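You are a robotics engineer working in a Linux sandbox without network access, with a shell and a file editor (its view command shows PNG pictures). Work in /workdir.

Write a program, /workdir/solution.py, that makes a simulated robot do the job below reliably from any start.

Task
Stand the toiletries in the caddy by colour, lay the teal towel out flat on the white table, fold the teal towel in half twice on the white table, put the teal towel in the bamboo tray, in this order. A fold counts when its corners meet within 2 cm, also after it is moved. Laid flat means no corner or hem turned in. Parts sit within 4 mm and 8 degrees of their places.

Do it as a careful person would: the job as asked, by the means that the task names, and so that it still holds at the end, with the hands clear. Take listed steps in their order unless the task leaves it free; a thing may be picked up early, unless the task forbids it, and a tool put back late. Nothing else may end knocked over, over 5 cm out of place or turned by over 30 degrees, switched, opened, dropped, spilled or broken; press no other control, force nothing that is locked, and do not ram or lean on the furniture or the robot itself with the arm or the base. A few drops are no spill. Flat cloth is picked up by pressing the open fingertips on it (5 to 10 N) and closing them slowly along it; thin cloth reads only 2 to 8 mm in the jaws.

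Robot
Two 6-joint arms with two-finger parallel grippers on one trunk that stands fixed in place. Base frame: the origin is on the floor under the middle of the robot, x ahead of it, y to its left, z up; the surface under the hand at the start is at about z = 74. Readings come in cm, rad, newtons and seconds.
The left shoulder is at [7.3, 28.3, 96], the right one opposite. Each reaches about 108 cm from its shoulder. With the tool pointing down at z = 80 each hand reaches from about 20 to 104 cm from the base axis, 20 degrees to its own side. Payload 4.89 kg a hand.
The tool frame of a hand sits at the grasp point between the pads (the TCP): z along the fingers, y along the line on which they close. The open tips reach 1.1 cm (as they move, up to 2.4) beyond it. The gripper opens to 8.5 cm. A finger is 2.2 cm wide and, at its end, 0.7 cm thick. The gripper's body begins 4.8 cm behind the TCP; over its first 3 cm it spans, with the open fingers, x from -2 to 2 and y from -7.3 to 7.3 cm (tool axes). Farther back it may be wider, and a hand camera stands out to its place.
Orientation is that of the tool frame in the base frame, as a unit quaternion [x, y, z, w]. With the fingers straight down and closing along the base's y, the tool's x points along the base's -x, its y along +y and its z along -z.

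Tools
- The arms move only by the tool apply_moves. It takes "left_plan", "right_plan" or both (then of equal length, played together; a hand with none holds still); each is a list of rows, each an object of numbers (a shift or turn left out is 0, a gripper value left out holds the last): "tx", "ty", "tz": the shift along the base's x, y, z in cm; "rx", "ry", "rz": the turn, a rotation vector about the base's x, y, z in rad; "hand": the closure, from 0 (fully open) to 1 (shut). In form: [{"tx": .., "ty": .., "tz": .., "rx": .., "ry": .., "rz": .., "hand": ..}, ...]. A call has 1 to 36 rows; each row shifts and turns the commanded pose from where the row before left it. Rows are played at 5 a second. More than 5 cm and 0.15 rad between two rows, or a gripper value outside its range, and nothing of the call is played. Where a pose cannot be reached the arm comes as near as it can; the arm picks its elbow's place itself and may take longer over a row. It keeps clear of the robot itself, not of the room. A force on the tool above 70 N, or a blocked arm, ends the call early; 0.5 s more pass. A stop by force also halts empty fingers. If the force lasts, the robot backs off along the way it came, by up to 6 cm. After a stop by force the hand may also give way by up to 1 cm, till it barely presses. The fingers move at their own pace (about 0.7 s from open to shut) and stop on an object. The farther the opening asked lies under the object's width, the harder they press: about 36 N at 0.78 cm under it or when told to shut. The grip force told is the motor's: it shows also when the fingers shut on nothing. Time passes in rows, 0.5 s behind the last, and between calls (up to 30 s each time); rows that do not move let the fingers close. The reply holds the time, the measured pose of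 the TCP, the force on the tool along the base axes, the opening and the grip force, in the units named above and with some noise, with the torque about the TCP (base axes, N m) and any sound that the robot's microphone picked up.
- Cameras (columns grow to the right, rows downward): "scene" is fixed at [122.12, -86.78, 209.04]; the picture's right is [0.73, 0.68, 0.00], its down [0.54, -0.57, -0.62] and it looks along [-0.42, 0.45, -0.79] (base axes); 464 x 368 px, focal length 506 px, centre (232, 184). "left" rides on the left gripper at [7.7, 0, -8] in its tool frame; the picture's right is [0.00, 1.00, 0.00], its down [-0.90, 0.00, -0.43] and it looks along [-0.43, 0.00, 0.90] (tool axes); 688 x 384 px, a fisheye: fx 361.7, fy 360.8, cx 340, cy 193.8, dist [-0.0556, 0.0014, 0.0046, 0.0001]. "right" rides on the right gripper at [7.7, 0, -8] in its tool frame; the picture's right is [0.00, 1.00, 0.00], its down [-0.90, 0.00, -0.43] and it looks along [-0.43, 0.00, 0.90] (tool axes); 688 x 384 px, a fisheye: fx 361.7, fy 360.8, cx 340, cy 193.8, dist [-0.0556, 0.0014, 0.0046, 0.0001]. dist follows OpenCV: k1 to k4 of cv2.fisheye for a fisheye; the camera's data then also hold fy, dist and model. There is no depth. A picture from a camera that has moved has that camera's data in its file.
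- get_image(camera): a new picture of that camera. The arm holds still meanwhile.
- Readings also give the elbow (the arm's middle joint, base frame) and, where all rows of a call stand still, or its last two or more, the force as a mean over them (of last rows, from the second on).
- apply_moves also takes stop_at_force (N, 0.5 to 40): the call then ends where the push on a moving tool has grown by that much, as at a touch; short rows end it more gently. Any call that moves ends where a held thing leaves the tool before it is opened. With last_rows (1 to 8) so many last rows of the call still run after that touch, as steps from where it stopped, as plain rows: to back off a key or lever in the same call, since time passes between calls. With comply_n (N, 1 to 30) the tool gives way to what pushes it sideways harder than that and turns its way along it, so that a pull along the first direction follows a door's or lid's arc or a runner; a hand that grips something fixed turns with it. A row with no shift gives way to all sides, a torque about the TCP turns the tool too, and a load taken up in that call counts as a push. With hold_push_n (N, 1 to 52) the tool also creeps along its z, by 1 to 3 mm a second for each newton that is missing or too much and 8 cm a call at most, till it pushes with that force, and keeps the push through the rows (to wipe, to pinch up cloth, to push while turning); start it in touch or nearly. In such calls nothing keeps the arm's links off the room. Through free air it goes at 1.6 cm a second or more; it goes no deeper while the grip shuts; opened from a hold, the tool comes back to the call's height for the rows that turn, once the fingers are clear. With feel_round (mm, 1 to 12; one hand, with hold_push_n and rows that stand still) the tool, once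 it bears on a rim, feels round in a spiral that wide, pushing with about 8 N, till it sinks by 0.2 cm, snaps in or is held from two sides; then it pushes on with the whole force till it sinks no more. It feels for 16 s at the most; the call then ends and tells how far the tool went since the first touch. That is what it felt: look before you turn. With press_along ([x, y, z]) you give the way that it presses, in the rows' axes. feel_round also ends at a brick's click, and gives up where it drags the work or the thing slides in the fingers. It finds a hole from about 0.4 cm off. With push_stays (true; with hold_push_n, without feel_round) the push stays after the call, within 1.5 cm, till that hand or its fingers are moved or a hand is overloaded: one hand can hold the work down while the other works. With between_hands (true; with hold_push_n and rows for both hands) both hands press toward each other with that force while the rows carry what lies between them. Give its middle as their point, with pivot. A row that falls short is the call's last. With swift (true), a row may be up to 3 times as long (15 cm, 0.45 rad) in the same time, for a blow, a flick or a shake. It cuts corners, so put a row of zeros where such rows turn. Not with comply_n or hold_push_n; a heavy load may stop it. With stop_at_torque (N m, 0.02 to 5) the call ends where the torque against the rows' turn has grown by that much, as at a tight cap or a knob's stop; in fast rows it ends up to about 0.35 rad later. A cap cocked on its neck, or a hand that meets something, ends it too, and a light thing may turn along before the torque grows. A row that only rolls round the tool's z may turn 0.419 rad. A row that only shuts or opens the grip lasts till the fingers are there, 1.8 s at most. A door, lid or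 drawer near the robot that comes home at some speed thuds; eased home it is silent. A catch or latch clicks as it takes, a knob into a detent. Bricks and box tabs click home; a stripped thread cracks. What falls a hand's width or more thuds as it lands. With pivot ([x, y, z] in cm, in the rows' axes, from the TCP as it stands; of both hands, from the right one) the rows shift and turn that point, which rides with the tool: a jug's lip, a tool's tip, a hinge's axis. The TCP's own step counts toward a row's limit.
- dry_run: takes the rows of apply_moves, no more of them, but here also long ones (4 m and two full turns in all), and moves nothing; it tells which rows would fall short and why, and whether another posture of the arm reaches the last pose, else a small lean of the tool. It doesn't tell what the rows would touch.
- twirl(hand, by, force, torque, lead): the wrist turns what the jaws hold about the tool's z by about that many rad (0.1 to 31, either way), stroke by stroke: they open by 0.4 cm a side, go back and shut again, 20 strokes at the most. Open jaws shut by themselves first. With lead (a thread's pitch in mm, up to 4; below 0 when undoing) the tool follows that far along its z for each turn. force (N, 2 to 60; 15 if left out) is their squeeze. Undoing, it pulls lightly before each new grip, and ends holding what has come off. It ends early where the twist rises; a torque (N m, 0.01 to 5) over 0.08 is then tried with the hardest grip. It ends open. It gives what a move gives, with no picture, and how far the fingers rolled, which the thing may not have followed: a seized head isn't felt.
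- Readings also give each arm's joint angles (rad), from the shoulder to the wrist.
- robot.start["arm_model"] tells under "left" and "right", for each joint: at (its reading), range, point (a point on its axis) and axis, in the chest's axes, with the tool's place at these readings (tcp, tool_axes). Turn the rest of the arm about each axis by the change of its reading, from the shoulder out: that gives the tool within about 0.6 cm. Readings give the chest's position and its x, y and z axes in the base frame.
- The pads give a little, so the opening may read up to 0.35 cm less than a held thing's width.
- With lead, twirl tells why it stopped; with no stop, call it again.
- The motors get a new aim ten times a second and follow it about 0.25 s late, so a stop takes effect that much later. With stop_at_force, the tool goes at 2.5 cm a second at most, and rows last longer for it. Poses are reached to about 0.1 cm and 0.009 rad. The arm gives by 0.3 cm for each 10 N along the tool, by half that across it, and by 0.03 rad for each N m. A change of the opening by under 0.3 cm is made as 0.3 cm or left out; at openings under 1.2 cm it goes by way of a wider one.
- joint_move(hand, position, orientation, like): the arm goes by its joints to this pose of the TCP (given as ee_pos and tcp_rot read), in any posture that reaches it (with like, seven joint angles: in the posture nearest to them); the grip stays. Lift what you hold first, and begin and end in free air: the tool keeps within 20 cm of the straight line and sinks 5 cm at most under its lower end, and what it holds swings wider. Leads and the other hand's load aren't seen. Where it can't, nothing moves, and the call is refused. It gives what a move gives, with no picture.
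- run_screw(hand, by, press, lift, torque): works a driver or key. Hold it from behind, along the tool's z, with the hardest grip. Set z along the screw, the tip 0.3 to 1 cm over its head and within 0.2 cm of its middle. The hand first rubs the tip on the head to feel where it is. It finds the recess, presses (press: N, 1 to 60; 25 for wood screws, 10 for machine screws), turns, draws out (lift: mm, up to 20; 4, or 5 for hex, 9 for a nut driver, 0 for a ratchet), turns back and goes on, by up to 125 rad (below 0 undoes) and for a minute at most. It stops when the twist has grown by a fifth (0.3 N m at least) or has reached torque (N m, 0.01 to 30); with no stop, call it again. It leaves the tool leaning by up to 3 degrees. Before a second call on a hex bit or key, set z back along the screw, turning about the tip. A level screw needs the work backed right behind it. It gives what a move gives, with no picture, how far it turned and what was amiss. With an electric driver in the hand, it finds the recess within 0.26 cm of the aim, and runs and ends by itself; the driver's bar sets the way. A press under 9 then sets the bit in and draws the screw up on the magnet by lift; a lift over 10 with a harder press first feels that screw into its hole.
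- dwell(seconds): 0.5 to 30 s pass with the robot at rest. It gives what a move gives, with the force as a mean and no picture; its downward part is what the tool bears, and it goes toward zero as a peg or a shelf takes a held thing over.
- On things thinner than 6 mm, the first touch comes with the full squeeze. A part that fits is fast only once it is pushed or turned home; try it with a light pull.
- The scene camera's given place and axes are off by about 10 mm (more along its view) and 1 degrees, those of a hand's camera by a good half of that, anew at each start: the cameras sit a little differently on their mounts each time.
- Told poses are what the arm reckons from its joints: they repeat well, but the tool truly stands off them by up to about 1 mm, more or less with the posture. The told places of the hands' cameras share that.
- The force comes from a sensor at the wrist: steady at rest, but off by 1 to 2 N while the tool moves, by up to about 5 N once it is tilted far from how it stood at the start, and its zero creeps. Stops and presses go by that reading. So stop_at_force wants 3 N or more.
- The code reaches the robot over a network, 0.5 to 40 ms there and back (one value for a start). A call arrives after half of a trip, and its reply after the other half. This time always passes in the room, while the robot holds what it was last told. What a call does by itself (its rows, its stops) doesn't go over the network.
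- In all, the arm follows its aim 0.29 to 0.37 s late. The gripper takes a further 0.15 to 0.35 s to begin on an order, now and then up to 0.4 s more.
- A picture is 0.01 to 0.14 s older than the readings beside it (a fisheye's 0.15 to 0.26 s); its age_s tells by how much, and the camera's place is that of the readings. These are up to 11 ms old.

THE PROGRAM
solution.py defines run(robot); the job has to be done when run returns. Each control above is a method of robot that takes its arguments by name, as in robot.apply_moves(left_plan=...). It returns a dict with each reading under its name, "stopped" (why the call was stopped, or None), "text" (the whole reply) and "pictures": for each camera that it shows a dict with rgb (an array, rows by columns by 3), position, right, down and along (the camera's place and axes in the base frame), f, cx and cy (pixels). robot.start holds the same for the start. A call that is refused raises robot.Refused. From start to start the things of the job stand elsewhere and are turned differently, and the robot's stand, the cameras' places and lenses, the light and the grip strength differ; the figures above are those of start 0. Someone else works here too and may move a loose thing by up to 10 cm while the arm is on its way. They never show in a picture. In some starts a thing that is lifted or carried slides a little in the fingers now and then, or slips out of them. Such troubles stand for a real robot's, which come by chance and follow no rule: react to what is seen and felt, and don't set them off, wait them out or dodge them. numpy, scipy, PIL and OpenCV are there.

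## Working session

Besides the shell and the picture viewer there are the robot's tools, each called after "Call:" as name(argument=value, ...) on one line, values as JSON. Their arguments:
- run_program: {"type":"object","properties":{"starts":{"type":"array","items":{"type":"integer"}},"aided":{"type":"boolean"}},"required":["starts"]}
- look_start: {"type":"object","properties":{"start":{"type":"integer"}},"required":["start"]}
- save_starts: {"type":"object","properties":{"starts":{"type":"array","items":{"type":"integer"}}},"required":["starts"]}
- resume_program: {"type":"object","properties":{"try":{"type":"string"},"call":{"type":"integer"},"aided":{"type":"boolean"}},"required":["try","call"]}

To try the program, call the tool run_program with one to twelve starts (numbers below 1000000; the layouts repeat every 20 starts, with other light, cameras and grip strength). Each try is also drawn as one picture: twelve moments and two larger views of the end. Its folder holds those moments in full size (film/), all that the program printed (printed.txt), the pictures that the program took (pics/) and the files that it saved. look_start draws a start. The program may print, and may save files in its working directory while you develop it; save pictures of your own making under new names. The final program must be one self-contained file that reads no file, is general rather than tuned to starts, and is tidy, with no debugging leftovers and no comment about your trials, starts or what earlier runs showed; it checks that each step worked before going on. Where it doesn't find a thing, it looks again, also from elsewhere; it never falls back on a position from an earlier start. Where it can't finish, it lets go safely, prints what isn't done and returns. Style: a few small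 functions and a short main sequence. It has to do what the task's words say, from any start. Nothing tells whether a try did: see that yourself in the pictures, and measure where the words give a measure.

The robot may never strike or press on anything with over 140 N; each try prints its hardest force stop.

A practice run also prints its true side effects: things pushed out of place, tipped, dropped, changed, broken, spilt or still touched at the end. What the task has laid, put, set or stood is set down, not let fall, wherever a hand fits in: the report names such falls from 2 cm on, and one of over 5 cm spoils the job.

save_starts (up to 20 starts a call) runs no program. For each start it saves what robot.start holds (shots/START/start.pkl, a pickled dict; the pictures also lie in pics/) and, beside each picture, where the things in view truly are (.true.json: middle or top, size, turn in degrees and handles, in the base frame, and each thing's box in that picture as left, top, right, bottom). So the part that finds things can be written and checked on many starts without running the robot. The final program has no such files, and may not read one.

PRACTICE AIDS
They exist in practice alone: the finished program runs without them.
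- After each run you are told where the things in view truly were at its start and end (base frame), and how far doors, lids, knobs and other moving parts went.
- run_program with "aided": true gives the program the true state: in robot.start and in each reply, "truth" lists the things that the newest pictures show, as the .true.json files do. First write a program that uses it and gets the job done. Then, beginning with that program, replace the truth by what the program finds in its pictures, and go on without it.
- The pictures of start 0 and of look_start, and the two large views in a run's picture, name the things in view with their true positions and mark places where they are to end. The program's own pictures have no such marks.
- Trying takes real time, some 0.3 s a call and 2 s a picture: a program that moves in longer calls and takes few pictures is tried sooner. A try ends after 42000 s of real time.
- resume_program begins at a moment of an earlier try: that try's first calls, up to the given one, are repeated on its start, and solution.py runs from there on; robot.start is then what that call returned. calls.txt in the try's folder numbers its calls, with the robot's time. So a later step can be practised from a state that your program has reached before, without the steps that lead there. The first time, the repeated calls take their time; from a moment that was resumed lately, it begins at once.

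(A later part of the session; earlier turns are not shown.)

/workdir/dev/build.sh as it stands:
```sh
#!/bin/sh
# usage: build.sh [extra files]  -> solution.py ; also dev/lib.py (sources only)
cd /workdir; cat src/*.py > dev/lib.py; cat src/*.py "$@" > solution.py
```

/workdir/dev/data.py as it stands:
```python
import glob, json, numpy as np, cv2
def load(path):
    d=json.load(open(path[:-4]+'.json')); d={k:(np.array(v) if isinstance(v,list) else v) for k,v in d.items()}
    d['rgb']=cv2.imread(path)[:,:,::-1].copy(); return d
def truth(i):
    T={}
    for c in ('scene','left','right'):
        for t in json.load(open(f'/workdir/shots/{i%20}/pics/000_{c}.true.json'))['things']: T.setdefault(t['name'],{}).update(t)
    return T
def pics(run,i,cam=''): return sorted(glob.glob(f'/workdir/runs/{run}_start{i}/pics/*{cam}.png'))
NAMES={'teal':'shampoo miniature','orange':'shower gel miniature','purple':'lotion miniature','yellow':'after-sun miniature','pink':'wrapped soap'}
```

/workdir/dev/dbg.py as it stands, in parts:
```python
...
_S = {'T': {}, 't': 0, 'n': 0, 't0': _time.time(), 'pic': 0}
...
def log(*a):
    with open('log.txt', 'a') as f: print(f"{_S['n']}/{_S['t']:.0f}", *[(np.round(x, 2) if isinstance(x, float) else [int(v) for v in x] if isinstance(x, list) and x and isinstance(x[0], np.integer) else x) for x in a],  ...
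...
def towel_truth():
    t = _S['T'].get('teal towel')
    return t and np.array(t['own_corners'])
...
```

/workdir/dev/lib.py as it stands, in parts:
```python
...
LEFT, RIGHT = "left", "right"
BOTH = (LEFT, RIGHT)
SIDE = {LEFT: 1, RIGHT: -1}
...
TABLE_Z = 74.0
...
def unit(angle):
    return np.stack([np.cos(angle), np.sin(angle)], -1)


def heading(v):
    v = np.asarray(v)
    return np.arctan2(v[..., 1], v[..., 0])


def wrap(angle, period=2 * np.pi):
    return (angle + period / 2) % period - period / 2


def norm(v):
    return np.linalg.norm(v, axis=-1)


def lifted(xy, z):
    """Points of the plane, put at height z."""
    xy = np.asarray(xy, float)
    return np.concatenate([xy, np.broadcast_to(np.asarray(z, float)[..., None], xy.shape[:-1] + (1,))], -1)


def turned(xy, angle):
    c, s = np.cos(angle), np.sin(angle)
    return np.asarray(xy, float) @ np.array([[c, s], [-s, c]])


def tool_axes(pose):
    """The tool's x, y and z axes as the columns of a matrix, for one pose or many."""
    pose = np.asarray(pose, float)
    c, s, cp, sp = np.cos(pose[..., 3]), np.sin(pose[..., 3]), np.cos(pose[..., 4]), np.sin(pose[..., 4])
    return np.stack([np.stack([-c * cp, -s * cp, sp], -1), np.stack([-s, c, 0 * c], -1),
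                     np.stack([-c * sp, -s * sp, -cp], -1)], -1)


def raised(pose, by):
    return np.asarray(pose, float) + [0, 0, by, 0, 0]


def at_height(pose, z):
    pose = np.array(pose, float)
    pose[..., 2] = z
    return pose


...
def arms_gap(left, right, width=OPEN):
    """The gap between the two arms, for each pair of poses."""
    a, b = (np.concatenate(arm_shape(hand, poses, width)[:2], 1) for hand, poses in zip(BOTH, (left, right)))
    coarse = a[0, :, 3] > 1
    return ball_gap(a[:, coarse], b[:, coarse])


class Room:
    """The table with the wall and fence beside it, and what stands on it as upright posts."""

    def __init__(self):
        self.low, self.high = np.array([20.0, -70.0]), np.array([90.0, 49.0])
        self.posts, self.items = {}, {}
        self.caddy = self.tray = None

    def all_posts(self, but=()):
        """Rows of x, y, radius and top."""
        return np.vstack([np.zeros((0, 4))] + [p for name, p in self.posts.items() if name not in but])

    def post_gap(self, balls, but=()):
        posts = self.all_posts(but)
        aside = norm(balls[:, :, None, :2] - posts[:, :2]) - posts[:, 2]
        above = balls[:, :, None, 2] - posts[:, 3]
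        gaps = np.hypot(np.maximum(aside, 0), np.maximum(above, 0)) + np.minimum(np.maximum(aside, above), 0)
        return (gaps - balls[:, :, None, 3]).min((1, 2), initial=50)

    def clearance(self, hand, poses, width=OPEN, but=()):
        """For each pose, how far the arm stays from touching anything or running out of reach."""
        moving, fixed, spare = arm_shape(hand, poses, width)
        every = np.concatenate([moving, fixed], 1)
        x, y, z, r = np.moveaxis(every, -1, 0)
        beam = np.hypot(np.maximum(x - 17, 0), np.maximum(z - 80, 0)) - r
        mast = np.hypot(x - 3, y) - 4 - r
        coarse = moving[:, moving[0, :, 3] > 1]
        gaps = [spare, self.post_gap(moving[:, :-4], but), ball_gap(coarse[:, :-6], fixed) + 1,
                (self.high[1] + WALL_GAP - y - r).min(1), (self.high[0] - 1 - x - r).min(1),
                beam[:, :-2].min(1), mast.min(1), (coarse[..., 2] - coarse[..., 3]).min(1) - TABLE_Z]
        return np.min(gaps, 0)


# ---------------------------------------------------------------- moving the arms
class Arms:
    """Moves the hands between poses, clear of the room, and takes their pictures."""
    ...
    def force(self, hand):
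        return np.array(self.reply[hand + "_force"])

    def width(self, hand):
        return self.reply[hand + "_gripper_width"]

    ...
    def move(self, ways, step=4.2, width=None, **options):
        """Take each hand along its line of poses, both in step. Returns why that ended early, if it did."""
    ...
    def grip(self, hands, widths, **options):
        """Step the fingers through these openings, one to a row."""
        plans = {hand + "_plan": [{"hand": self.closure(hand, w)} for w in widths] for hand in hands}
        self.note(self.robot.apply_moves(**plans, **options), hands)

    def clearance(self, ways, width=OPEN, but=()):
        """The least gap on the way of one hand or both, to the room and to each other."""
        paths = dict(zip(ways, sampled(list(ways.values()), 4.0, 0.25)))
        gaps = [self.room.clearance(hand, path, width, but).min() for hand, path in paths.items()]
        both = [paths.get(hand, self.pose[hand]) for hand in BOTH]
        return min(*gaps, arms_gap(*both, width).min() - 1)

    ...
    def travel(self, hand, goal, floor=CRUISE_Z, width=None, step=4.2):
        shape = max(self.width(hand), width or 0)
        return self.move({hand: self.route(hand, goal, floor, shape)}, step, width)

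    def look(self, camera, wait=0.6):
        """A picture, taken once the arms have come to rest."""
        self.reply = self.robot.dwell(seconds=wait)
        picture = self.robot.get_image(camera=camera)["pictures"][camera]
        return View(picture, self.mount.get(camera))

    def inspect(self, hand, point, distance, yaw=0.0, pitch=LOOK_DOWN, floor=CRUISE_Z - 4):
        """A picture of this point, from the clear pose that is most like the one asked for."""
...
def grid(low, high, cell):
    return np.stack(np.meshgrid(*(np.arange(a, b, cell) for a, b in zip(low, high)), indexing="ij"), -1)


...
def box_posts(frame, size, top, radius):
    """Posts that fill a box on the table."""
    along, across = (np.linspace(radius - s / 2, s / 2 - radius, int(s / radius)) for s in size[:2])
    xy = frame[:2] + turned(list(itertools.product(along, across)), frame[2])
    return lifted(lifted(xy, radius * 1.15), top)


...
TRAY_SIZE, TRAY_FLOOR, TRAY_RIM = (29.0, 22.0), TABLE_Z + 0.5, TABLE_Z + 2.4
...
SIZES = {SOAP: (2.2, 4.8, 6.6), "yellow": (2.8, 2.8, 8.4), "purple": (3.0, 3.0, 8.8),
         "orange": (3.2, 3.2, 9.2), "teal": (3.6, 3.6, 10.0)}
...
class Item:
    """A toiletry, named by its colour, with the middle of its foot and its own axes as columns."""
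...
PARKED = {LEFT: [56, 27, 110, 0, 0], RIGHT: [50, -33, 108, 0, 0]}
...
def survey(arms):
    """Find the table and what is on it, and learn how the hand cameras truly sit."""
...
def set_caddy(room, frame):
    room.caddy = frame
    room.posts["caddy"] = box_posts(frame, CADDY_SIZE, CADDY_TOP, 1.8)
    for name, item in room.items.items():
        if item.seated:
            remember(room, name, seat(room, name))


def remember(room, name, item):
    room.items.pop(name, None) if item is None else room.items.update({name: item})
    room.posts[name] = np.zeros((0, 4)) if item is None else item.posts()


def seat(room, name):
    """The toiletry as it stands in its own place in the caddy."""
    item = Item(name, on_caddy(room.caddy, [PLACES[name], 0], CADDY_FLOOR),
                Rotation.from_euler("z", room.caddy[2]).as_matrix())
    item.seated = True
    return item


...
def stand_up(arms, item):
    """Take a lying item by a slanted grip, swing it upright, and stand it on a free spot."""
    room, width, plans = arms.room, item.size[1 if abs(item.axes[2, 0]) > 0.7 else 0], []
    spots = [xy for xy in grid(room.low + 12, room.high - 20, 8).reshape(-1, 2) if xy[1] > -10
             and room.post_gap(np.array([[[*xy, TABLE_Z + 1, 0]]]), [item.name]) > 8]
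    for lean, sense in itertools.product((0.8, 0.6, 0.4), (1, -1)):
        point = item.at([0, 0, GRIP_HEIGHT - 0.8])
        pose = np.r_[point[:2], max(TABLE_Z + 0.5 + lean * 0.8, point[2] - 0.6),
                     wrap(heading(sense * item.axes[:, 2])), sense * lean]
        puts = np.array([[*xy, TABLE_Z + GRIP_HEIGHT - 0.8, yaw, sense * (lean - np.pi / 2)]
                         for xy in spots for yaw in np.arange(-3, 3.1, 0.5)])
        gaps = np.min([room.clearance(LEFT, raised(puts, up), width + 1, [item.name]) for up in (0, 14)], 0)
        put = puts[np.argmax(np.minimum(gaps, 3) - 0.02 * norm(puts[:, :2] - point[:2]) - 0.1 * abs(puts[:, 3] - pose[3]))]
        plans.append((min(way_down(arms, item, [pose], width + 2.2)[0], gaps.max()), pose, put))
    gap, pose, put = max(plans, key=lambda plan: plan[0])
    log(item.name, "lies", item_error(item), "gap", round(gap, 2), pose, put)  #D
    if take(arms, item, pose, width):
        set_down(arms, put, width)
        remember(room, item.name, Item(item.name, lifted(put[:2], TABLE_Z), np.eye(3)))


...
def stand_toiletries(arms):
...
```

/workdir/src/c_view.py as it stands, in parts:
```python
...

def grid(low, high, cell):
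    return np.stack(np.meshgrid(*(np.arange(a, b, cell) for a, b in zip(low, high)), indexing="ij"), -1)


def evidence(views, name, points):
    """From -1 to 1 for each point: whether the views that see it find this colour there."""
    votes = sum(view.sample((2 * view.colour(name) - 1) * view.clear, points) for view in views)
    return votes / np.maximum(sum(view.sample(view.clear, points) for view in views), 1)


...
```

```bash
cd /workdir && cat > src/g_cloth.py <<'E'


# ---------------------------------------------------------------- handling cloth

TOWEL = (25.0, 40.0)
DIAGONAL = float(np.hypot(*TOWEL))
PINCH = 3.4          # the opening with which the fingertips are set on the cloth
LOW = TABLE_Z + 0.9  # fingertips that hold cloth just off the table


def free_gap(room, xy):
    """How far these points of the table are from its edges and from all that stands on it."""
    posts = room.all_posts()
    gaps = norm(xy[..., None, :] - posts[:, :2]) - posts[:, 2]
    return np.minimum(gaps.min(-1), np.minimum(xy - room.low, room.high - xy).min(-1))


def way_gaps(arms, hand, ways, width=PINCH):
    """The least clearance along each of many ways."""
    return arms.room.clearance(hand, ways.reshape(-1, 5), width).reshape(ways.shape[:2]).min(1)


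def variants(way, flips=(0, 1, -1, 2, -2), pitches=(0, 0.25, -0.25, 0.45, -0.45)):
    """The same way of the fingertips, with the hand turned by half turns and leaning."""
    return np.array([way + np.array([0, 0, 0, flip * np.pi, pitch]) for flip in flips for pitch in pitches])


def assign(arms, grips, width=PINCH, orders=None):
    """Give each grip, an array of ways to choose from, a hand and a way. Returns the clearance and the ways."""
    best = -np.inf, -np.inf, None
    for hands in orders or itertools.permutations(BOTH, len(grips)):
        short = []
        for hand, ways in zip(hands, grips):
            gaps = np.minimum(way_gaps(arms, hand, ways, width), 2.5)
            costs = 1.5 * np.abs(ways[:, :, 4]).mean(1) + 0.15 * np.abs(ways[:, :, 3]).max(1)
            costs += 0.004 * norm(ways[:, :, :2] - [20, 42 * SIDE[hand]]).max(1)
            short.append([(gaps[k], costs[k], ways[k]) for k in np.argsort(costs - gaps)[:8]])
        for choice in itertools.product(*short):
            gaps, costs, ways = zip(*choice)
            ways, gap = dict(zip(hands, ways)), min(gaps)
            if len(hands) == 2 and gap - sum(costs) > best[0]:
                gap = min(gap, arms_gap(ways[LEFT], ways[RIGHT], width).min() - 0.5)
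            if gap - sum(costs) > best[0]:
                best = gap - sum(costs), gap, ways
    return best[1:]


def park(arms, hands=BOTH):
    for hand in sorted(hands, key=lambda hand: SIDE[hand] * arms.pose[hand][1], reverse=True):
        if norm(arms.pose[hand] - PARKED[hand]) > 1:
            arms.travel(hand, PARKED[hand])


def pinch(arms, hand, pose, opening=PINCH, force=7):
    """Press the open fingertips on the cloth and close them slowly along it. Returns whether they hold it."""
    arms.move({hand: [at_height(pose, arms.pose[hand][2]), raised(pose, 2.5)]}, step=2.0, width=opening)
    arms.move({hand: [raised(pose, -0.3)]}, step=0.5, stop_at_force=4)
    arms.grip([hand], [opening] * 3 + list(np.linspace(opening, 0, int(2 * opening) + 1)) + [0],
              hold_push_n=force, press_along=[0, 0, -1])
    log("   pinch", hand, arms.pose[hand], arms.width(hand), arms.force(hand))  #D
    arms.move({hand: [np.r_[pose[:2], arms.pose[hand][2] + 0.5, pose[3:]]]})
    return arms.width(hand) > 0.12


def release(arms, hands, opening=PINCH):
    arms.grip(hands, np.linspace(1.2, opening, 4))
    arms.move({hand: [raised(arms.pose[hand], 3)] for hand in hands}, step=1.0)
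    arms.move({hand: [at_height(arms.pose[hand], TABLE_Z + 12)] for hand in hands}, step=3.0)


def lay_ways(arms, hands, yaws, span, hang, breadth):
    """The best ways to draw hanging cloth out over a free stretch of the table.

    The first hand goes on the left of the drawing direction, and yaws count from that direction.
    """
    room = arms.room
    now = np.array([arms.pose[hand] for hand in hands])
    starts = grid(room.low + 3, room.high, 3).reshape(-1, 2)
    starts = starts[(free_gap(room, starts) > 3) & (starts[:, 0] < 85) & (np.abs(starts[:, 1]) < 45)]
    sides, best = np.array([0.5, -0.5] if len(hands) == 2 else [0]) * span, (-np.inf, None)
    for angle, extra in itertools.product(np.arange(-np.pi, np.pi, np.pi / 12), (12, 6, 1)):
        swept = grid([-1, -breadth / 2], [hang + extra + 4, breadth / 2 + 0.1], breadth / 6).reshape(-1, 2)
        room_left = free_gap(room, starts[:, None] + turned(swept, angle)).min(1)
        spots, room_left = starts[room_left > 1], room_left[room_left > 1]
        if not len(spots):
            continue
        turn = angle if len(hands) == 1 else wrap(angle + np.pi / 2 - heading(now[0] - now[1]))
        ways, gaps = {}, [np.minimum(room_left, 4) - 1]
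        for hand, side, yaw, pose in zip(hands, sides, yaws, now):
            yaw = pose[3] + turn + wrap(angle + yaw - pose[3] - turn) if len(hands) == 2 else wrap(angle, np.pi)
            line = [[*turned([share * (hang + extra), side], angle), LOW + (1 - share) * (hang + 1), yaw, 0]
                    for share in (0, 0.5, 1)]
            poses = np.pad(spots, ((0, 0), (0, 3)))[:, None] + line
            leans = poses + np.multiply.outer([0, 0.6, -0.6], np.outer([1, 0.6, 0.3], np.eye(5)[4]))[:, None]
            clear = np.minimum(way_gaps(arms, hand, leans.reshape(-1, 3, 5), 1).reshape(3, -1), [[3], [2.8], [2.8]])
            ways[hand] = leans[clear.argmax(0), np.arange(len(spots))]
            gaps.append(clear.max(0))
        ends = spots + (extra + hang / 2) * unit(angle)
        scores = (np.min(gaps, 0) + 0.1 * extra - 0.03 * norm((ends - [56, 0]) * [1, 0.7])
                  - 0.3 * abs(turn) * (len(hands) == 2) - 0.4 * abs(np.sin(angle)))
        for k in np.argsort(-scores)[:3]:
            way = {hand: ways[hand][k] for hand in hands}
            if scores[k] > best[0] and np.min(gaps, 0)[k] > 0 and arms.clearance(
                    {hand: [at_height(arms.pose[hand], way[hand][0, 2] - 12), *way[hand]] for hand in hands}, 1) > 0:
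                best = scores[k], way
    return best[1]
E
cat > dev/main_x1.py <<'E'

def which():
    c = _S['T']['caddy']['centre'] if 'caddy' in _S['T'] else [0, 0]
    return int(np.argmin([norm(np.subtract(c[:2], p)) for p in [[53.5,26.5],[34.2,19.7],[44.2,20.3],[31.3,33.1],[41,23],[35,43.9],[43.4,41.5],[29,18],[35.8,46.2],[35.2,35.1],[32.8,34.5],[51.3,38.1]]]))
def tt(arms, tag, pics=True):
    arms.robot.dwell(seconds=0.5)
    if pics:
        park(arms); c = towel_truth().mean(0); c = np.r_[_S['T']['teal towel']['centre'][:2], 74]
        arms.inspect(LEFT, c, 48, 0, 0.3); park(arms)
    else: arms.look('scene')
    C = towel_truth(); log(tag, C.tolist(), _S['T']['teal towel']['lies_open'], _S['T']['teal towel']['top_z'])
    return C
def grab(arms, grips, opening=PINCH):
    gap, ways = assign(arms, grips)
    log('   gap', round(gap, 1), {h: w[0] for h, w in ways.items()})
    for h in ways: arms.travel(h, at_height(ways[h][0], 84), floor=86, width=opening)
    ok = []
    for h in ways:
        arms.look(h)
        ok.append(pinch(arms, h, ways[h][0], opening) or pinch(arms, h, ways[h][0], opening + 1.2))
    return ways, all(ok)
def out_dir(C, k):
    m = np.array(_S['T']['teal towel']['centre'][:2])
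    e = [C[(k + j) % 4, :2] - C[k, :2] for j in (1, 3)]
    return heading(-(e[0] / norm(e[0]) + e[1] / norm(e[1])) + 0.5 * (C[k, :2] - m) / norm(C[k, :2] - m))
def lay(arms, hands, yaws, span, hang, breadth):
    way = lay_ways(arms, hands, yaws, span, hang, breadth)
    if way is None and len(hands) == 2: hands = hands[::-1]; way = lay_ways(arms, hands, yaws, span, hang, breadth); log('   other way')
    log('   lay', {h: w[[0, -1]].round(1).tolist() for h, w in way.items()})
    arms.move({h: [at_height(arms.pose[h], way[h][0, 2] - 12), way[h][0]] for h in hands}, step=3.0)
    arms.robot.dwell(seconds=1.5); tt(arms, '   hung', False)
    arms.move({h: way[h][1:] for h in hands}, step=2.5)
    log('   widths', [arms.width(h) for h in hands])
    release(arms, hands)
def pair(arms, C, a, b, probe):
    outs = [out_dir(C, a), out_dir(C, b)]
    grips = [variants(np.array([[*(C[k, :2] - 2.3 * unit(o)), z, wrap(o, np.pi), 0] for z in (TABLE_Z + 0.5, 95)])) for k, o in zip((a, b), outs)]
    ways, ok = grab(arms, grips)
    hands = list(ways)
    if not ok: release(arms, hands); return
    L = (TOWEL[0] if {a, b} in ({0, 1}, {2, 3}) else TOWEL[1]); hang = sum(TOWEL) - L - 1.6; span = L - 3.3
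    arms.move({h: [ways[h][1]] for h in hands}, step=2.5)
    P = np.array([arms.pose[h] for h in hands]); mid = P[:, :2].mean(0); e = (P[0, :2] - P[1, :2]); e /= norm(e)
    for s in ([span - 3, span - 1, span, span + 1, span + 2, span + 3] if probe else [span]):
        arms.move({h: [np.r_[mid + sg * e * s / 2, P[i, 2:]]] for i, (h, sg) in enumerate(zip(hands, (1, -1)))}, step=1.5)
        arms.reply = arms.robot.dwell(seconds=0.5); f = (arms.force(hands[1]) - arms.force(hands[0]))[:2] @ e / 2
        log('   stretch', round(s - span, 1), round(f, 2), [arms.width(h) for h in hands])
        if f > 3: break
    offs = [wrap(P[i, 3] - outs[i]) for i in range(2)]
    if np.sin(heading(e) - heading(unit(outs[0]) + unit(outs[1]))) < 0: hands, offs = hands[::-1], offs[::-1]
    lay(arms, hands, [np.pi / 4 + offs[0], -np.pi / 4 + offs[1]], span, hang, L)
def fold(arms, src, dst, style):
    u = (dst - src).mean(0); L = norm(u); u /= L; grips = []
    for k in range(2):
        o = src[k] - src[1 - k]; o /= norm(o)
        a, b, ax = {0: (1.7, 1.7, o - u), 1: (2.3, 1.5, o), 2: (0.9, 1.5, o), 3: (1.5, 2.3, u)}[style]
        p, q = src[k] + a * u - b * o, dst[k] - a * u - b * o
        yaw = wrap(heading(ax), np.pi); t = np.linspace(0, 1, 9)
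        w = np.array([[*(p + (q - p) * s), TABLE_Z + 0.5 + 1.2 * s + 0.40 * norm(q - p) * np.sin(np.pi * s) ** 1.0, yaw, 0] for s in t])
        grips.append(variants(w))
    ways, ok = grab(arms, grips); hands = list(ways)
    if ok:
        arms.move({h: ways[h][1:5] for h in hands}, step=2.0); tt(arms, '   mid', False)
        arms.move({h: ways[h][5:] for h in hands}, step=1.5); tt(arms, '   down', False); log('   at', [arms.pose[h][:3] for h in hands])
        for h in hands: arms.look(h)
    release(arms, hands)
    return ok
def run(robot):
    arms = Arms(robot, Room()); room = arms.room
    survey(arms); n = which()
    try: stand_toiletries(arms)
    except Trouble as e: log('TROUBLE', e)
    C = tt(arms, 'TOWEL'); k = 2 if C[2, 2] < 75 else 0; o = out_dir(C, k)
    ways, ok = grab(arms, [variants(np.array([[*(C[k, :2] - 2.3 * unit(o)), z, wrap(o, np.pi), 0] for z in (TABLE_Z + 0.5, 105)]))])
    lay(arms, list(ways), [0], 0, DIAGONAL - 2.3, 18)
    C = tt(arms, 'STRIP'); a, b = k, k ^ 1
    if n >= 8: b = 3 - k
    for r in range(3):
        pair(arms, C, a, b, r == 0); C = tt(arms, 'LAID')
        if _S['T']['teal towel']['lies_open'] > 0.96 and max(norm(C[0] - C[2]), norm(C[1] - C[3])) < 48.5 and min(norm(C[0] - C[2]), norm(C[1] - C[3])) > 46: break
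        a, b = (a + 2) % 4, (b + 2) % 4
    else: return
    i = [0, 1] if C[:2, 0].mean() > C[2:, 0].mean() else [3, 2]; j = [3 - k for k in i]
    if not fold(arms, C[i, :2], C[j, :2], n % 4): return
    C0 = C; C = tt(arms, 'FOLD1')
    ends = (C[i, :2] + C[j, :2]) / 2; u = (C0[i, :2] - C0[j, :2]).mean(0); u /= norm(u)
    s = int(ends[0, 1] < ends[1, 1])
    if not fold(arms, np.array([ends[s], ends[s] + 19.8 * u]), np.array([ends[1 - s], ends[1 - s] + 19.8 * u]), n % 4): return
    C = tt(arms, 'FOLD2')
E
sh dev/build.sh dev/main_x1.py dev/dbg.py; cd dev; cat > t_l.py <<'E'
from lib import *
from data import *
import time
np.set_printoptions(precision=1,suppress=True,linewidth=200)
def setup(i):
    T=truth(i); room=Room(); tb=np.array(T['white table']['top'][:2]); room.low,room.high=tb-[34,59],tb+[34,59]
    set_caddy(room,np.r_[T['caddy']['centre'][:2],np.radians(T['caddy']['yaw'])]); room.posts['vase']=np.array([[*(tb+[25,45]),7,89.5]])
    room.tray=np.r_[tb+[-15,-37.5],0]; room.posts['tray']=box_posts(room.tray, TRAY_SIZE, TRAY_RIM, 3.0)
    for k in SIZES: remember(room,k,seat(room,k))
    a=Arms.__new__(Arms); a.room=room; a.pose={h:np.array(PARKED[h],float) for h in BOTH}
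    return a,T,tb
if __name__=='__main__':
  for i in (0,1,2,7,10):
    a,T,tb=setup(i); c=np.array(T['teal towel']['own_corners'][2]); t0=time.time()
    a.pose[RIGHT]=np.r_[c[:2],75,0.7,0]
    w=lay_ways(a,[RIGHT],[0],0,45,18); print(i,tb,w and w[RIGHT][[0,-1]].round(1).tolist(),round(time.time()-t0,1))
    for L,H in ((25,38),(40,23)):
      for sg in (1,-1):
        t0=time.time(); a.pose={LEFT:np.array([60,tb[1]-8+L/2,95,.7*sg,0]),RIGHT:np.array([60,tb[1]-8-L/2,95,-.7*sg,0])}
        w=lay_ways(a,BOTH[::sg],[np.pi/4+(sg<0)*np.pi,-np.pi/4+(sg<0)*np.pi],L-3.3,H,L); print('   ',L,sg,w and {h[0]:x[[0,-1]].round(1).tolist() for h,x in w.items()},round(time.time()-t0,1))
E
python3 t_l.py
```

```text
0 [ 70. -10.] [[51.0, 0.0, 120.9, -0.8, 0.0], [91.3, -40.3, 74.9, -0.8, 0.0]] 17.7
    25 1 {'l': [[42.0, 7.8, 113.9, 0.8, 0.0], [86.0, 7.9, 74.9, 0.8, 0.0]], 'r': [[42.0, -13.8, 113.9, -0.8, 0.0], [86.0, -13.8, 74.9, -0.8, 0.0]]} 15.3
    25 -1 {'r': [[81.0, -13.8, 113.9, 0.8, -0.6], [42.0, -13.9, 74.9, 0.8, -0.2]], 'l': [[81.0, 7.8, 113.9, -0.8, -0.6], [42.0, 7.8, 74.9, -0.8, -0.2]]} 14.8
    40 1 {'l': [[42.0, 6.4, 98.9, 0.8, 0.0], [77.0, 6.4, 74.9, 0.8, 0.0]], 'r': [[42.0, -30.4, 98.9, -0.8, 0.0], [77.0, -30.3, 74.9, -0.8, 0.0]]} 11.6
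    40 -1 {'r': [[78.0, -30.4, 98.9, 0.8, 0.0], [43.0, -30.4, 74.9, 0.8, 0.0]], 'l': [[78.0, 6.4, 98.9, -0.8, 0.0], [43.0, 6.3, 74.9, -0.8, 0.0]]} 11.4
1 [ 55. -10.] [[57.0, -30.0, 120.9, -1.6, 0.0], [57.0, 27.0, 74.9, -1.6, 0.0]] 24.4
    25 1 {'l': [[27.0, -1.2, 113.9, 0.8, 0.0], [77.0, -1.1, 74.9, 0.8, 0.0]], 'r': [[27.0, -22.8, 113.9, -0.8, 0.0], [77.0, -22.8, 74.9, -0.8, 0.0]]} 21.6
    25 -1 {'r': [[78.0, -22.8, 113.9, 0.8, 0.0], [28.0, -22.9, 74.9, 0.8, 0.0]], 'l': [[78.0, -1.2, 113.9, -0.8, -0.6], [28.0, -1.2, 74.9, -0.8, -0.2]]} 21.3
    40 1 {'l': [[45.0, 18.4, 98.9, 0.8, -0.6], [80.0, 18.4, 74.9, 0.8, -0.2]], 'r': [[45.0, -18.4, 98.9, -0.8, -0.6], [80.0, -18.3, 74.9, -0.8, -0.2]]} 13.9
    40 -1 {'r': [[70.3, -23.7, 98.9, 0.5, 0.0], [36.4, -14.7, 74.9, 0.5, 0.0]], 'l': [[79.7, 11.7, 98.9, -1.0, 0.0], [45.9, 20.8, 74.9, -1.0, 0.0]]} 14.2
2 [65. -5.] [[37.0, -10.0, 120.9, 0.0, 0.0], [88.0, -10.0, 74.9, 0.0, 0.0]] 18.2
    25 1 {'l': [[37.0, 0.8, 113.9, 0.8, 0.0], [81.0, 0.9, 74.9, 0.8, 0.0]], 'r': [[37.0, -20.8, 113.9, -0.8, 0.0], [81.0, -20.8, 74.9, -0.8, 0.0]]} 15.0
    25 -1 {'r': [[82.0, -20.8, 113.9, 0.8, -0.6], [38.0, -20.9, 74.9, 0.8, -0.2]], 'l': [[82.0, 0.8, 113.9, -0.8, -0.6], [38.0, 0.8, 74.9, -0.8, -0.2]]} 14.6
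    40 1 {'l': [[55.0, 17.4, 98.9, 0.8, -0.6], [90.0, 17.4, 74.9, 0.8, -0.2]], 'r': [[55.0, -19.4, 98.9, -0.8, -0.6], [90.0, -19.3, 74.9, -0.8, -0.2]]} 9.3
    40 -1 {'r': [[69.8, -28.9, 98.9, 0.3, 0.0], [39.5, -11.4, 74.9, 0.3, 0.0]], 'l': [[88.2, 2.9, 98.9, -1.3, -0.6], [57.9, 20.4, 74.9, -1.3, -0.2]]} 9.1
7 [55. -5.] [[69.0, -34.0, 120.9, -1.3, 0.0], [54.2, 21.1, 74.9, -1.3, 0.0]] 24.5
    25 1 {'l': [[27.0, -2.2, 113.9, 0.8, 0.0], [77.0, -2.1, 74.9, 0.8, 0.0]], 'r': [[27.0, -23.8, 113.9, -0.8, 0.0], [77.0, -23.8, 74.9, -0.8, 0.0]]} 22.1
    25 -1 {'r': [[75.0, -23.8, 113.9, 0.8, 0.0], [31.0, -23.9, 74.9, 0.8, 0.0]], 'l': [[75.0, -2.2, 113.9, -0.8, -0.6], [31.0, -2.2, 74.9, -0.8, -0.2]]} 21.9
    40 1 {'l': [[42.0, 17.4, 98.9, 0.8, 0.0], [77.0, 17.4, 74.9, 0.8, 0.0]], 'r': [[42.0, -19.4, 98.9, -0.8, 0.0], [77.0, -19.3, 74.9, -0.8, 0.0]]} 14.9
    40 -1 {'r': [[78.0, -19.4, 98.9, 0.8, 0.0], [43.0, -19.4, 74.9, 0.8, 0.0]], 'l': [[78.0, 17.4, 98.9, -0.8, 0.0], [43.0, 17.3, 74.9, -0.8, 0.0]]} 14.7
10 [55.  0.] [[72.0, -32.0, 120.9, -1.0, 0.0], [43.5, 17.4, 74.9, -1.0, 0.0]] 23.2
    25 1 {'l': [[27.0, 11.8, 113.9, 0.8, 0.0], [77.0, 11.9, 74.9, 0.8, 0.0]], 'r': [[27.0, -9.8, 113.9, -0.8, 0.0], [77.0, -9.8, 74.9, -0.8, 0.0]]} 21.3
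    25 -1 {'r': [[84.0, -9.8, 113.9, 0.8, -0.6], [34.0, -9.9, 74.9, 0.8, -0.2]], 'l': [[84.0, 11.8, 113.9, -0.8, -0.6], [34.0, 11.8, 74.9, -0.8, -0.2]]} 20.6
    40 1 {'l': [[33.0, 16.4, 98.9, 0.8, 0.0], [68.0, 16.4, 74.9, 0.8, 0.0]], 'r': [[33.0, -20.4, 98.9, -0.8, 0.0], [68.0, -20.3, 74.9, -0.8, 0.0]]} 14.3
    40 -1 {'r': [[78.0, -20.4, 98.9, 0.8, 0.0], [43.0, -20.4, 74.9, 0.8, 0.0]], 'l': [[78.0, 16.4, 98.9, -0.8, 0.0], [43.0, 16.3, 74.9, -0.8, 0.0]]} 14.2
```

```bash
cd /workdir && python3 - <<'E'
s=open('src/a_core.py').read()
a=s.index('    def post_gap'); b=s.index('    def clearance')
s=s[:a]+'''    def post_gap(self, balls, but=()):
        gaps = np.full(balls.shape[:2], 10.0)
        for posts in (p for name, p in self.posts.items() if name not in but and len(p)):
            reach = np.ptp(posts[:, :2], axis=0) / 2 + posts[:, 2].max() + 10
            near = (np.abs(balls[..., :2] - posts[:, :2].mean(0)) < reach).all(-1)
            near &= balls[..., 2] - balls[..., 3] < posts[:, 3].max() + 5
            aside = norm(balls[near][:, None, :2] - posts[:, :2]) - posts[:, 2]
            above = balls[near][:, None, 2] - posts[:, 3]
            gap = np.hypot(np.maximum(aside, 0), np.maximum(above, 0)) + np.minimum(np.maximum(aside, above), 0)
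            gaps[near] = np.minimum(gaps[near], gap.min(1) - balls[near][:, 3])
        return gaps.min(1)

    def free_gap(self, xy):
        """How far these points of the table are from its edges and from all that stands on it."""
        cells = grid(self.low - 1, self.high + 1.1, 1.0)
        posts = np.vstack(list(self.posts.values()))
        gaps = np.minimum((norm(cells[..., None, :] - posts[:, :2]) - posts[:, 2]).min(-1),
                          np.minimum(cells - self.low, self.high - cells).min(-1))
        return ndimage.map_coordinates(gaps, np.moveaxis(xy - cells[0, 0], -1, 0), order=1, mode="nearest")

'''+s[b:]
a=s.index('    def all_posts'); b=s.index('    def post_gap')
s=s[:a]+s[b:]
s=s.replace("what stands on it as upright posts.","what stands on it as posts: x, y, radius, top.")
open('src/a_core.py','w').write(s)
s=open('src/g_cloth.py').read()
a=s.index('def free_gap'); b=s.index('def way_gaps')
s=s[:a]+s[b:]
a=s.index('def lay_ways')
s=s[:a]+'''def free_stretches(room, here, hang, breadth):
    """Rows of start, direction, extra pull and merit, for drawing hanging cloth out over the table."""
    starts = grid(room.low + 3, room.high, 2.5).reshape(-1, 2)
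    starts = starts[(room.free_gap(starts) > 5) & (starts[:, 0] < 85) & (np.abs(starts[:, 1]) < 40)]
    angles = np.arange(-np.pi, np.pi, np.pi / 12)
    passage = room.free_gap(here + np.linspace(0.3, 0.9, 4)[:, None, None] * (starts - here)).min(0)
    found = []
    for extra in (12, 6, 1):
        swept = grid([-1, -0.5], [hang + extra + 4.1, 0.51], np.array([(hang + extra + 5) / 10, 1 / 6]))
        swept = np.array([turned(swept.reshape(-1, 2) * [1, breadth], angle) for angle in angles])
        gaps = room.free_gap(starts[:, None, None] + swept).min(2)
        i, j = np.nonzero(gaps > 1)
        middles = starts[i] + (extra + hang / 2) * unit(angles[j])
        merit = (np.minimum(gaps[i, j], 4) + 0.1 * extra - 0.03 * norm((middles - [56, 0]) * [1, 0.7])
                 - 0.4 * np.abs(np.sin(angles[j])) + 0.3 * np.minimum(passage[i], 6))
        found.append(np.c_[starts[i], angles[j], np.full(len(i), extra), merit])
    return np.vstack(found)


def lay_ways(arms, hands, yaws, span, hang, breadth):
    """The best ways to draw hanging cloth out over a free stretch of the table, or None.

    Of two hands, the first goes on the left of the drawing direction, and yaws count from that direction.
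    """
    now = np.array([arms.pose[hand] for hand in hands])
    options = free_stretches(arms.room, now[:, :2].mean(0), hang, breadth)
    turns = wrap(options[:, 2] + np.pi / 2 - heading(now[0] - now[-1])) * (len(hands) - 1)
    options = np.c_[options, turns][np.argsort(0.5 * np.abs(turns) - options[:, 4])]
    shares = np.array([0, 0.5, 1])
    for batch in np.array_split(options[:3000], 30):
        ways, gaps, (angle, extra, _, turn) = {}, [], batch.T[2:]
        for hand, side, yaw, pose in zip(hands, (span / 2, -span / 2), yaws, now):
            yaw = pose[3] + turn + wrap(angle + yaw - pose[3] - turn) if span else wrap(angle, np.pi)
            xy = (batch[:, :2] + side * unit(angle + np.pi / 2))[:, None] + np.einsum(
                "k,n,nj->nkj", shares, hang + extra, unit(angle))
            poses = lifted(lifted(xy, LOW + (1 - shares) * (hang + 1)), yaw[:, None])
            leans = np.array([lifted(poses, lean * (1 - 0.7 * shares)) for lean in (0, 0.6, -0.6)])
            clear = np.minimum(way_gaps(arms, hand, leans.reshape(-1, 3, 5), 1).reshape(3, -1), [[2], [1.9], [1.9]])
            ways[hand] = leans[clear.argmax(0), np.arange(len(batch))]
            gaps.append(clear.max(0))
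        for k in np.nonzero(np.min(gaps, 0) > 1)[0][:8]:
            way = {hand: [at_height(arms.pose[hand], ways[hand][k, 0, 2] - 12), *ways[hand][k]] for hand in hands}
            if arms.clearance(way, 1) > 0.3:
                return {hand: np.array(way[hand]) for hand in hands}
    return None
'''
open('src/g_cloth.py','w').write(s)
s=open('src/c_view.py').read()
a=s.index('def grid('); b=s.index('def evidence')
s=s[:a]+s[b:]
open('src/c_view.py','w').write(s)
s=open('src/a_core.py').read()
s=s.replace('def tool_axes(','''def grid(low, high, cell):
    lines = (np.arange(*line) for line in zip(low, high, np.broadcast_to(cell, 2)))
    return np.stack(np.meshgrid(*lines, indexing="ij"), -1)


def tool_axes(''')
open('src/a_core.py','w').write(s)
s=open('src/e_items.py').read()
s=s.replace('''    spots = [xy for xy in grid(room.low + 12, room.high - 20, 8).reshape(-1, 2) if xy[1] > -10
             and room.post_gap(np.array([[[*xy, TABLE_Z + 1, 0]]]), [item.name]) > 8]
''','''    spots = grid([35, -5], [80, 35], 7).reshape(-1, 2)
    spots = spots[room.free_gap(spots) > 8]
''')
open('src/e_items.py','w').write(s)
s=open('dev/main_x1.py').read()
s=s.replace("w[[0, -1]].round","w[[1, -1]].round").replace("[at_height(arms.pose[h], way[h][0, 2] - 12), way[h][0]]","way[h][:2]").replace("{h: way[h][1:] for h in hands}, step=2.5","{h: way[h][2:] for h in hands}, step=2.5")
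open('dev/main_x1.py','w').write(s)
E
sh dev/build.sh dev/main_x1.py dev/dbg.py; cd dev; sed -i 's/\[\[0,-1\]\]/[[1,-1]]/g; s/(0,1,2,7,10)/(0,7,10)/' t_l.py; python3 t_l.py; python3 - <<'E'
from t_l import *
import lib
a,T,tb=setup(3)
lib.log=lambda *x:print(*x); lib.item_error=lambda i:''; lib.take=lambda *x:False
for yaw in np.arange(6)*1.05:
    t0=time.time(); it=Item('teal',[58,20,75.8],Rotation.from_euler('zyz',[0,np.pi/2,yaw]).as_matrix()); remember(a.room,'teal',it); stand_up(a,it)
print(time.time()-t0)
E
```

```text
0 [ 70. -10.] [[49.0, 1.5, 120.9, -0.8, 0.0], [89.3, -38.8, 74.9, -0.8, 0.0]] 0.3
    25 1 {'l': [[41.5, 7.4, 113.9, 0.8, 0.0], [85.5, 7.4, 74.9, 0.8, 0.0]], 'r': [[41.5, -14.4, 113.9, -0.8, 0.0], [85.5, -14.3, 74.9, -0.8, 0.0]]} 0.3
    25 -1 {'r': [[84.0, -14.4, 113.9, 0.8, -0.6], [45.0, -14.4, 74.9, 0.8, -0.2]], 'l': [[84.0, 7.4, 113.9, -0.8, -0.6], [45.0, 7.3, 74.9, -0.8, -0.2]]} 0.3
    40 1 {'l': [[41.5, 7.4, 98.9, 0.8, 0.0], [76.5, 7.4, 74.9, 0.8, 0.0]], 'r': [[41.5, -29.4, 98.9, -0.8, 0.0], [76.5, -29.3, 74.9, -0.8, 0.0]]} 0.3
    40 -1 {'r': [[79.0, -29.4, 98.9, 0.8, 0.0], [44.0, -29.4, 74.9, 0.8, 0.0]], 'l': [[79.0, 7.4, 98.9, -0.8, 0.0], [44.0, 7.3, 74.9, -0.8, 0.0]]} 0.3
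7 [55. -5.] [[34.0, -18.5, 120.9, 0.8, -0.6], [74.3, 21.8, 74.9, 0.8, -0.2]] 0.3
    25 1 {'l': [[26.5, -2.7, 113.9, 0.8, 0.0], [76.5, -2.6, 74.9, 0.8, 0.0]], 'r': [[26.5, -24.4, 113.9, -0.8, 0.0], [76.5, -24.3, 74.9, -0.8, 0.0]]} 0.4
    25 -1 {'r': [[79.0, -24.4, 113.9, 0.8, 0.0], [29.0, -24.4, 74.9, 0.8, 0.0]], 'l': [[79.0, -2.7, 113.9, -0.8, -0.6], [29.0, -2.7, 74.9, -0.8, -0.2]]} 0.4
    40 1 {'l': [[41.5, 17.4, 98.9, 0.8, 0.0], [76.5, 17.4, 74.9, 0.8, 0.0]], 'r': [[41.5, -19.4, 98.9, -0.8, 0.0], [76.5, -19.3, 74.9, -0.8, 0.0]]} 0.3
    40 -1 {'r': [[79.0, -19.4, 98.9, 0.8, 0.0], [44.0, -19.4, 74.9, 0.8, 0.0]], 'l': [[79.0, 17.4, 98.9, -0.8, 0.0], [44.0, 17.3, 74.9, -0.8, 0.0]]} 0.4
10 [55.  0.] [[34.0, 11.5, 120.9, -0.8, 0.0], [74.3, -28.8, 74.9, -0.8, 0.0]] 0.3
    25 1 {'l': [[26.5, 9.8, 113.9, 0.8, 0.0], [76.5, 9.9, 74.9, 0.8, 0.0]], 'r': [[26.5, -11.8, 113.9, -0.8, 0.0], [76.5, -11.8, 74.9, -0.8, 0.0]]} 0.4
    25 -1 {'r': [[81.5, -11.8, 113.9, 0.8, -0.6], [31.5, -11.9, 74.9, 0.8, -0.2]], 'l': [[81.5, 9.8, 113.9, -0.8, -0.6], [31.5, 9.8, 74.9, -0.8, -0.2]]} 0.4
    40 1 {'l': [[41.5, 17.4, 98.9, 0.8, 0.0], [76.5, 17.4, 74.9, 0.8, 0.0]], 'r': [[41.5, -19.4, 98.9, -0.8, 0.0], [76.5, -19.3, 74.9, -0.8, 0.0]]} 0.4
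    40 -1 {'r': [[81.5, -19.4, 98.9, 0.8, -0.6], [46.5, -19.4, 74.9, 0.8, -0.2]], 'l': [[81.5, 17.4, 98.9, -0.8, -0.6], [46.5, 17.3, 74.9, -0.8, -0.2]]} 0.4
teal lies  gap 1.6 [61.4 20.  75.2  0.   0.8] [63.   9.  77.4  0.  -0.8]
teal lies  gap 1.6 [59.7 22.9 75.2 -2.1 -0.6] [70.  16.  77.4 -2.5  1. ]
teal lies  gap 1.6 [56.3 22.9 75.2  2.1  0.8] [70.  23.  77.4  2.  -0.8]
teal lies  gap 1.6 [54.6 20.  75.2  0.  -0.6] [56.   9.  77.4  0.   1. ]
teal lies  gap 1.6 [56.3 17.  75.2 -2.1  0.8] [42.  16.  77.4 -2.  -0.8]
teal lies  gap 1.6 [59.7 17.1 75.2 -1.   0.8] [49.  16.  77.4 -1.  -0.8]
0.13764262199401855
```

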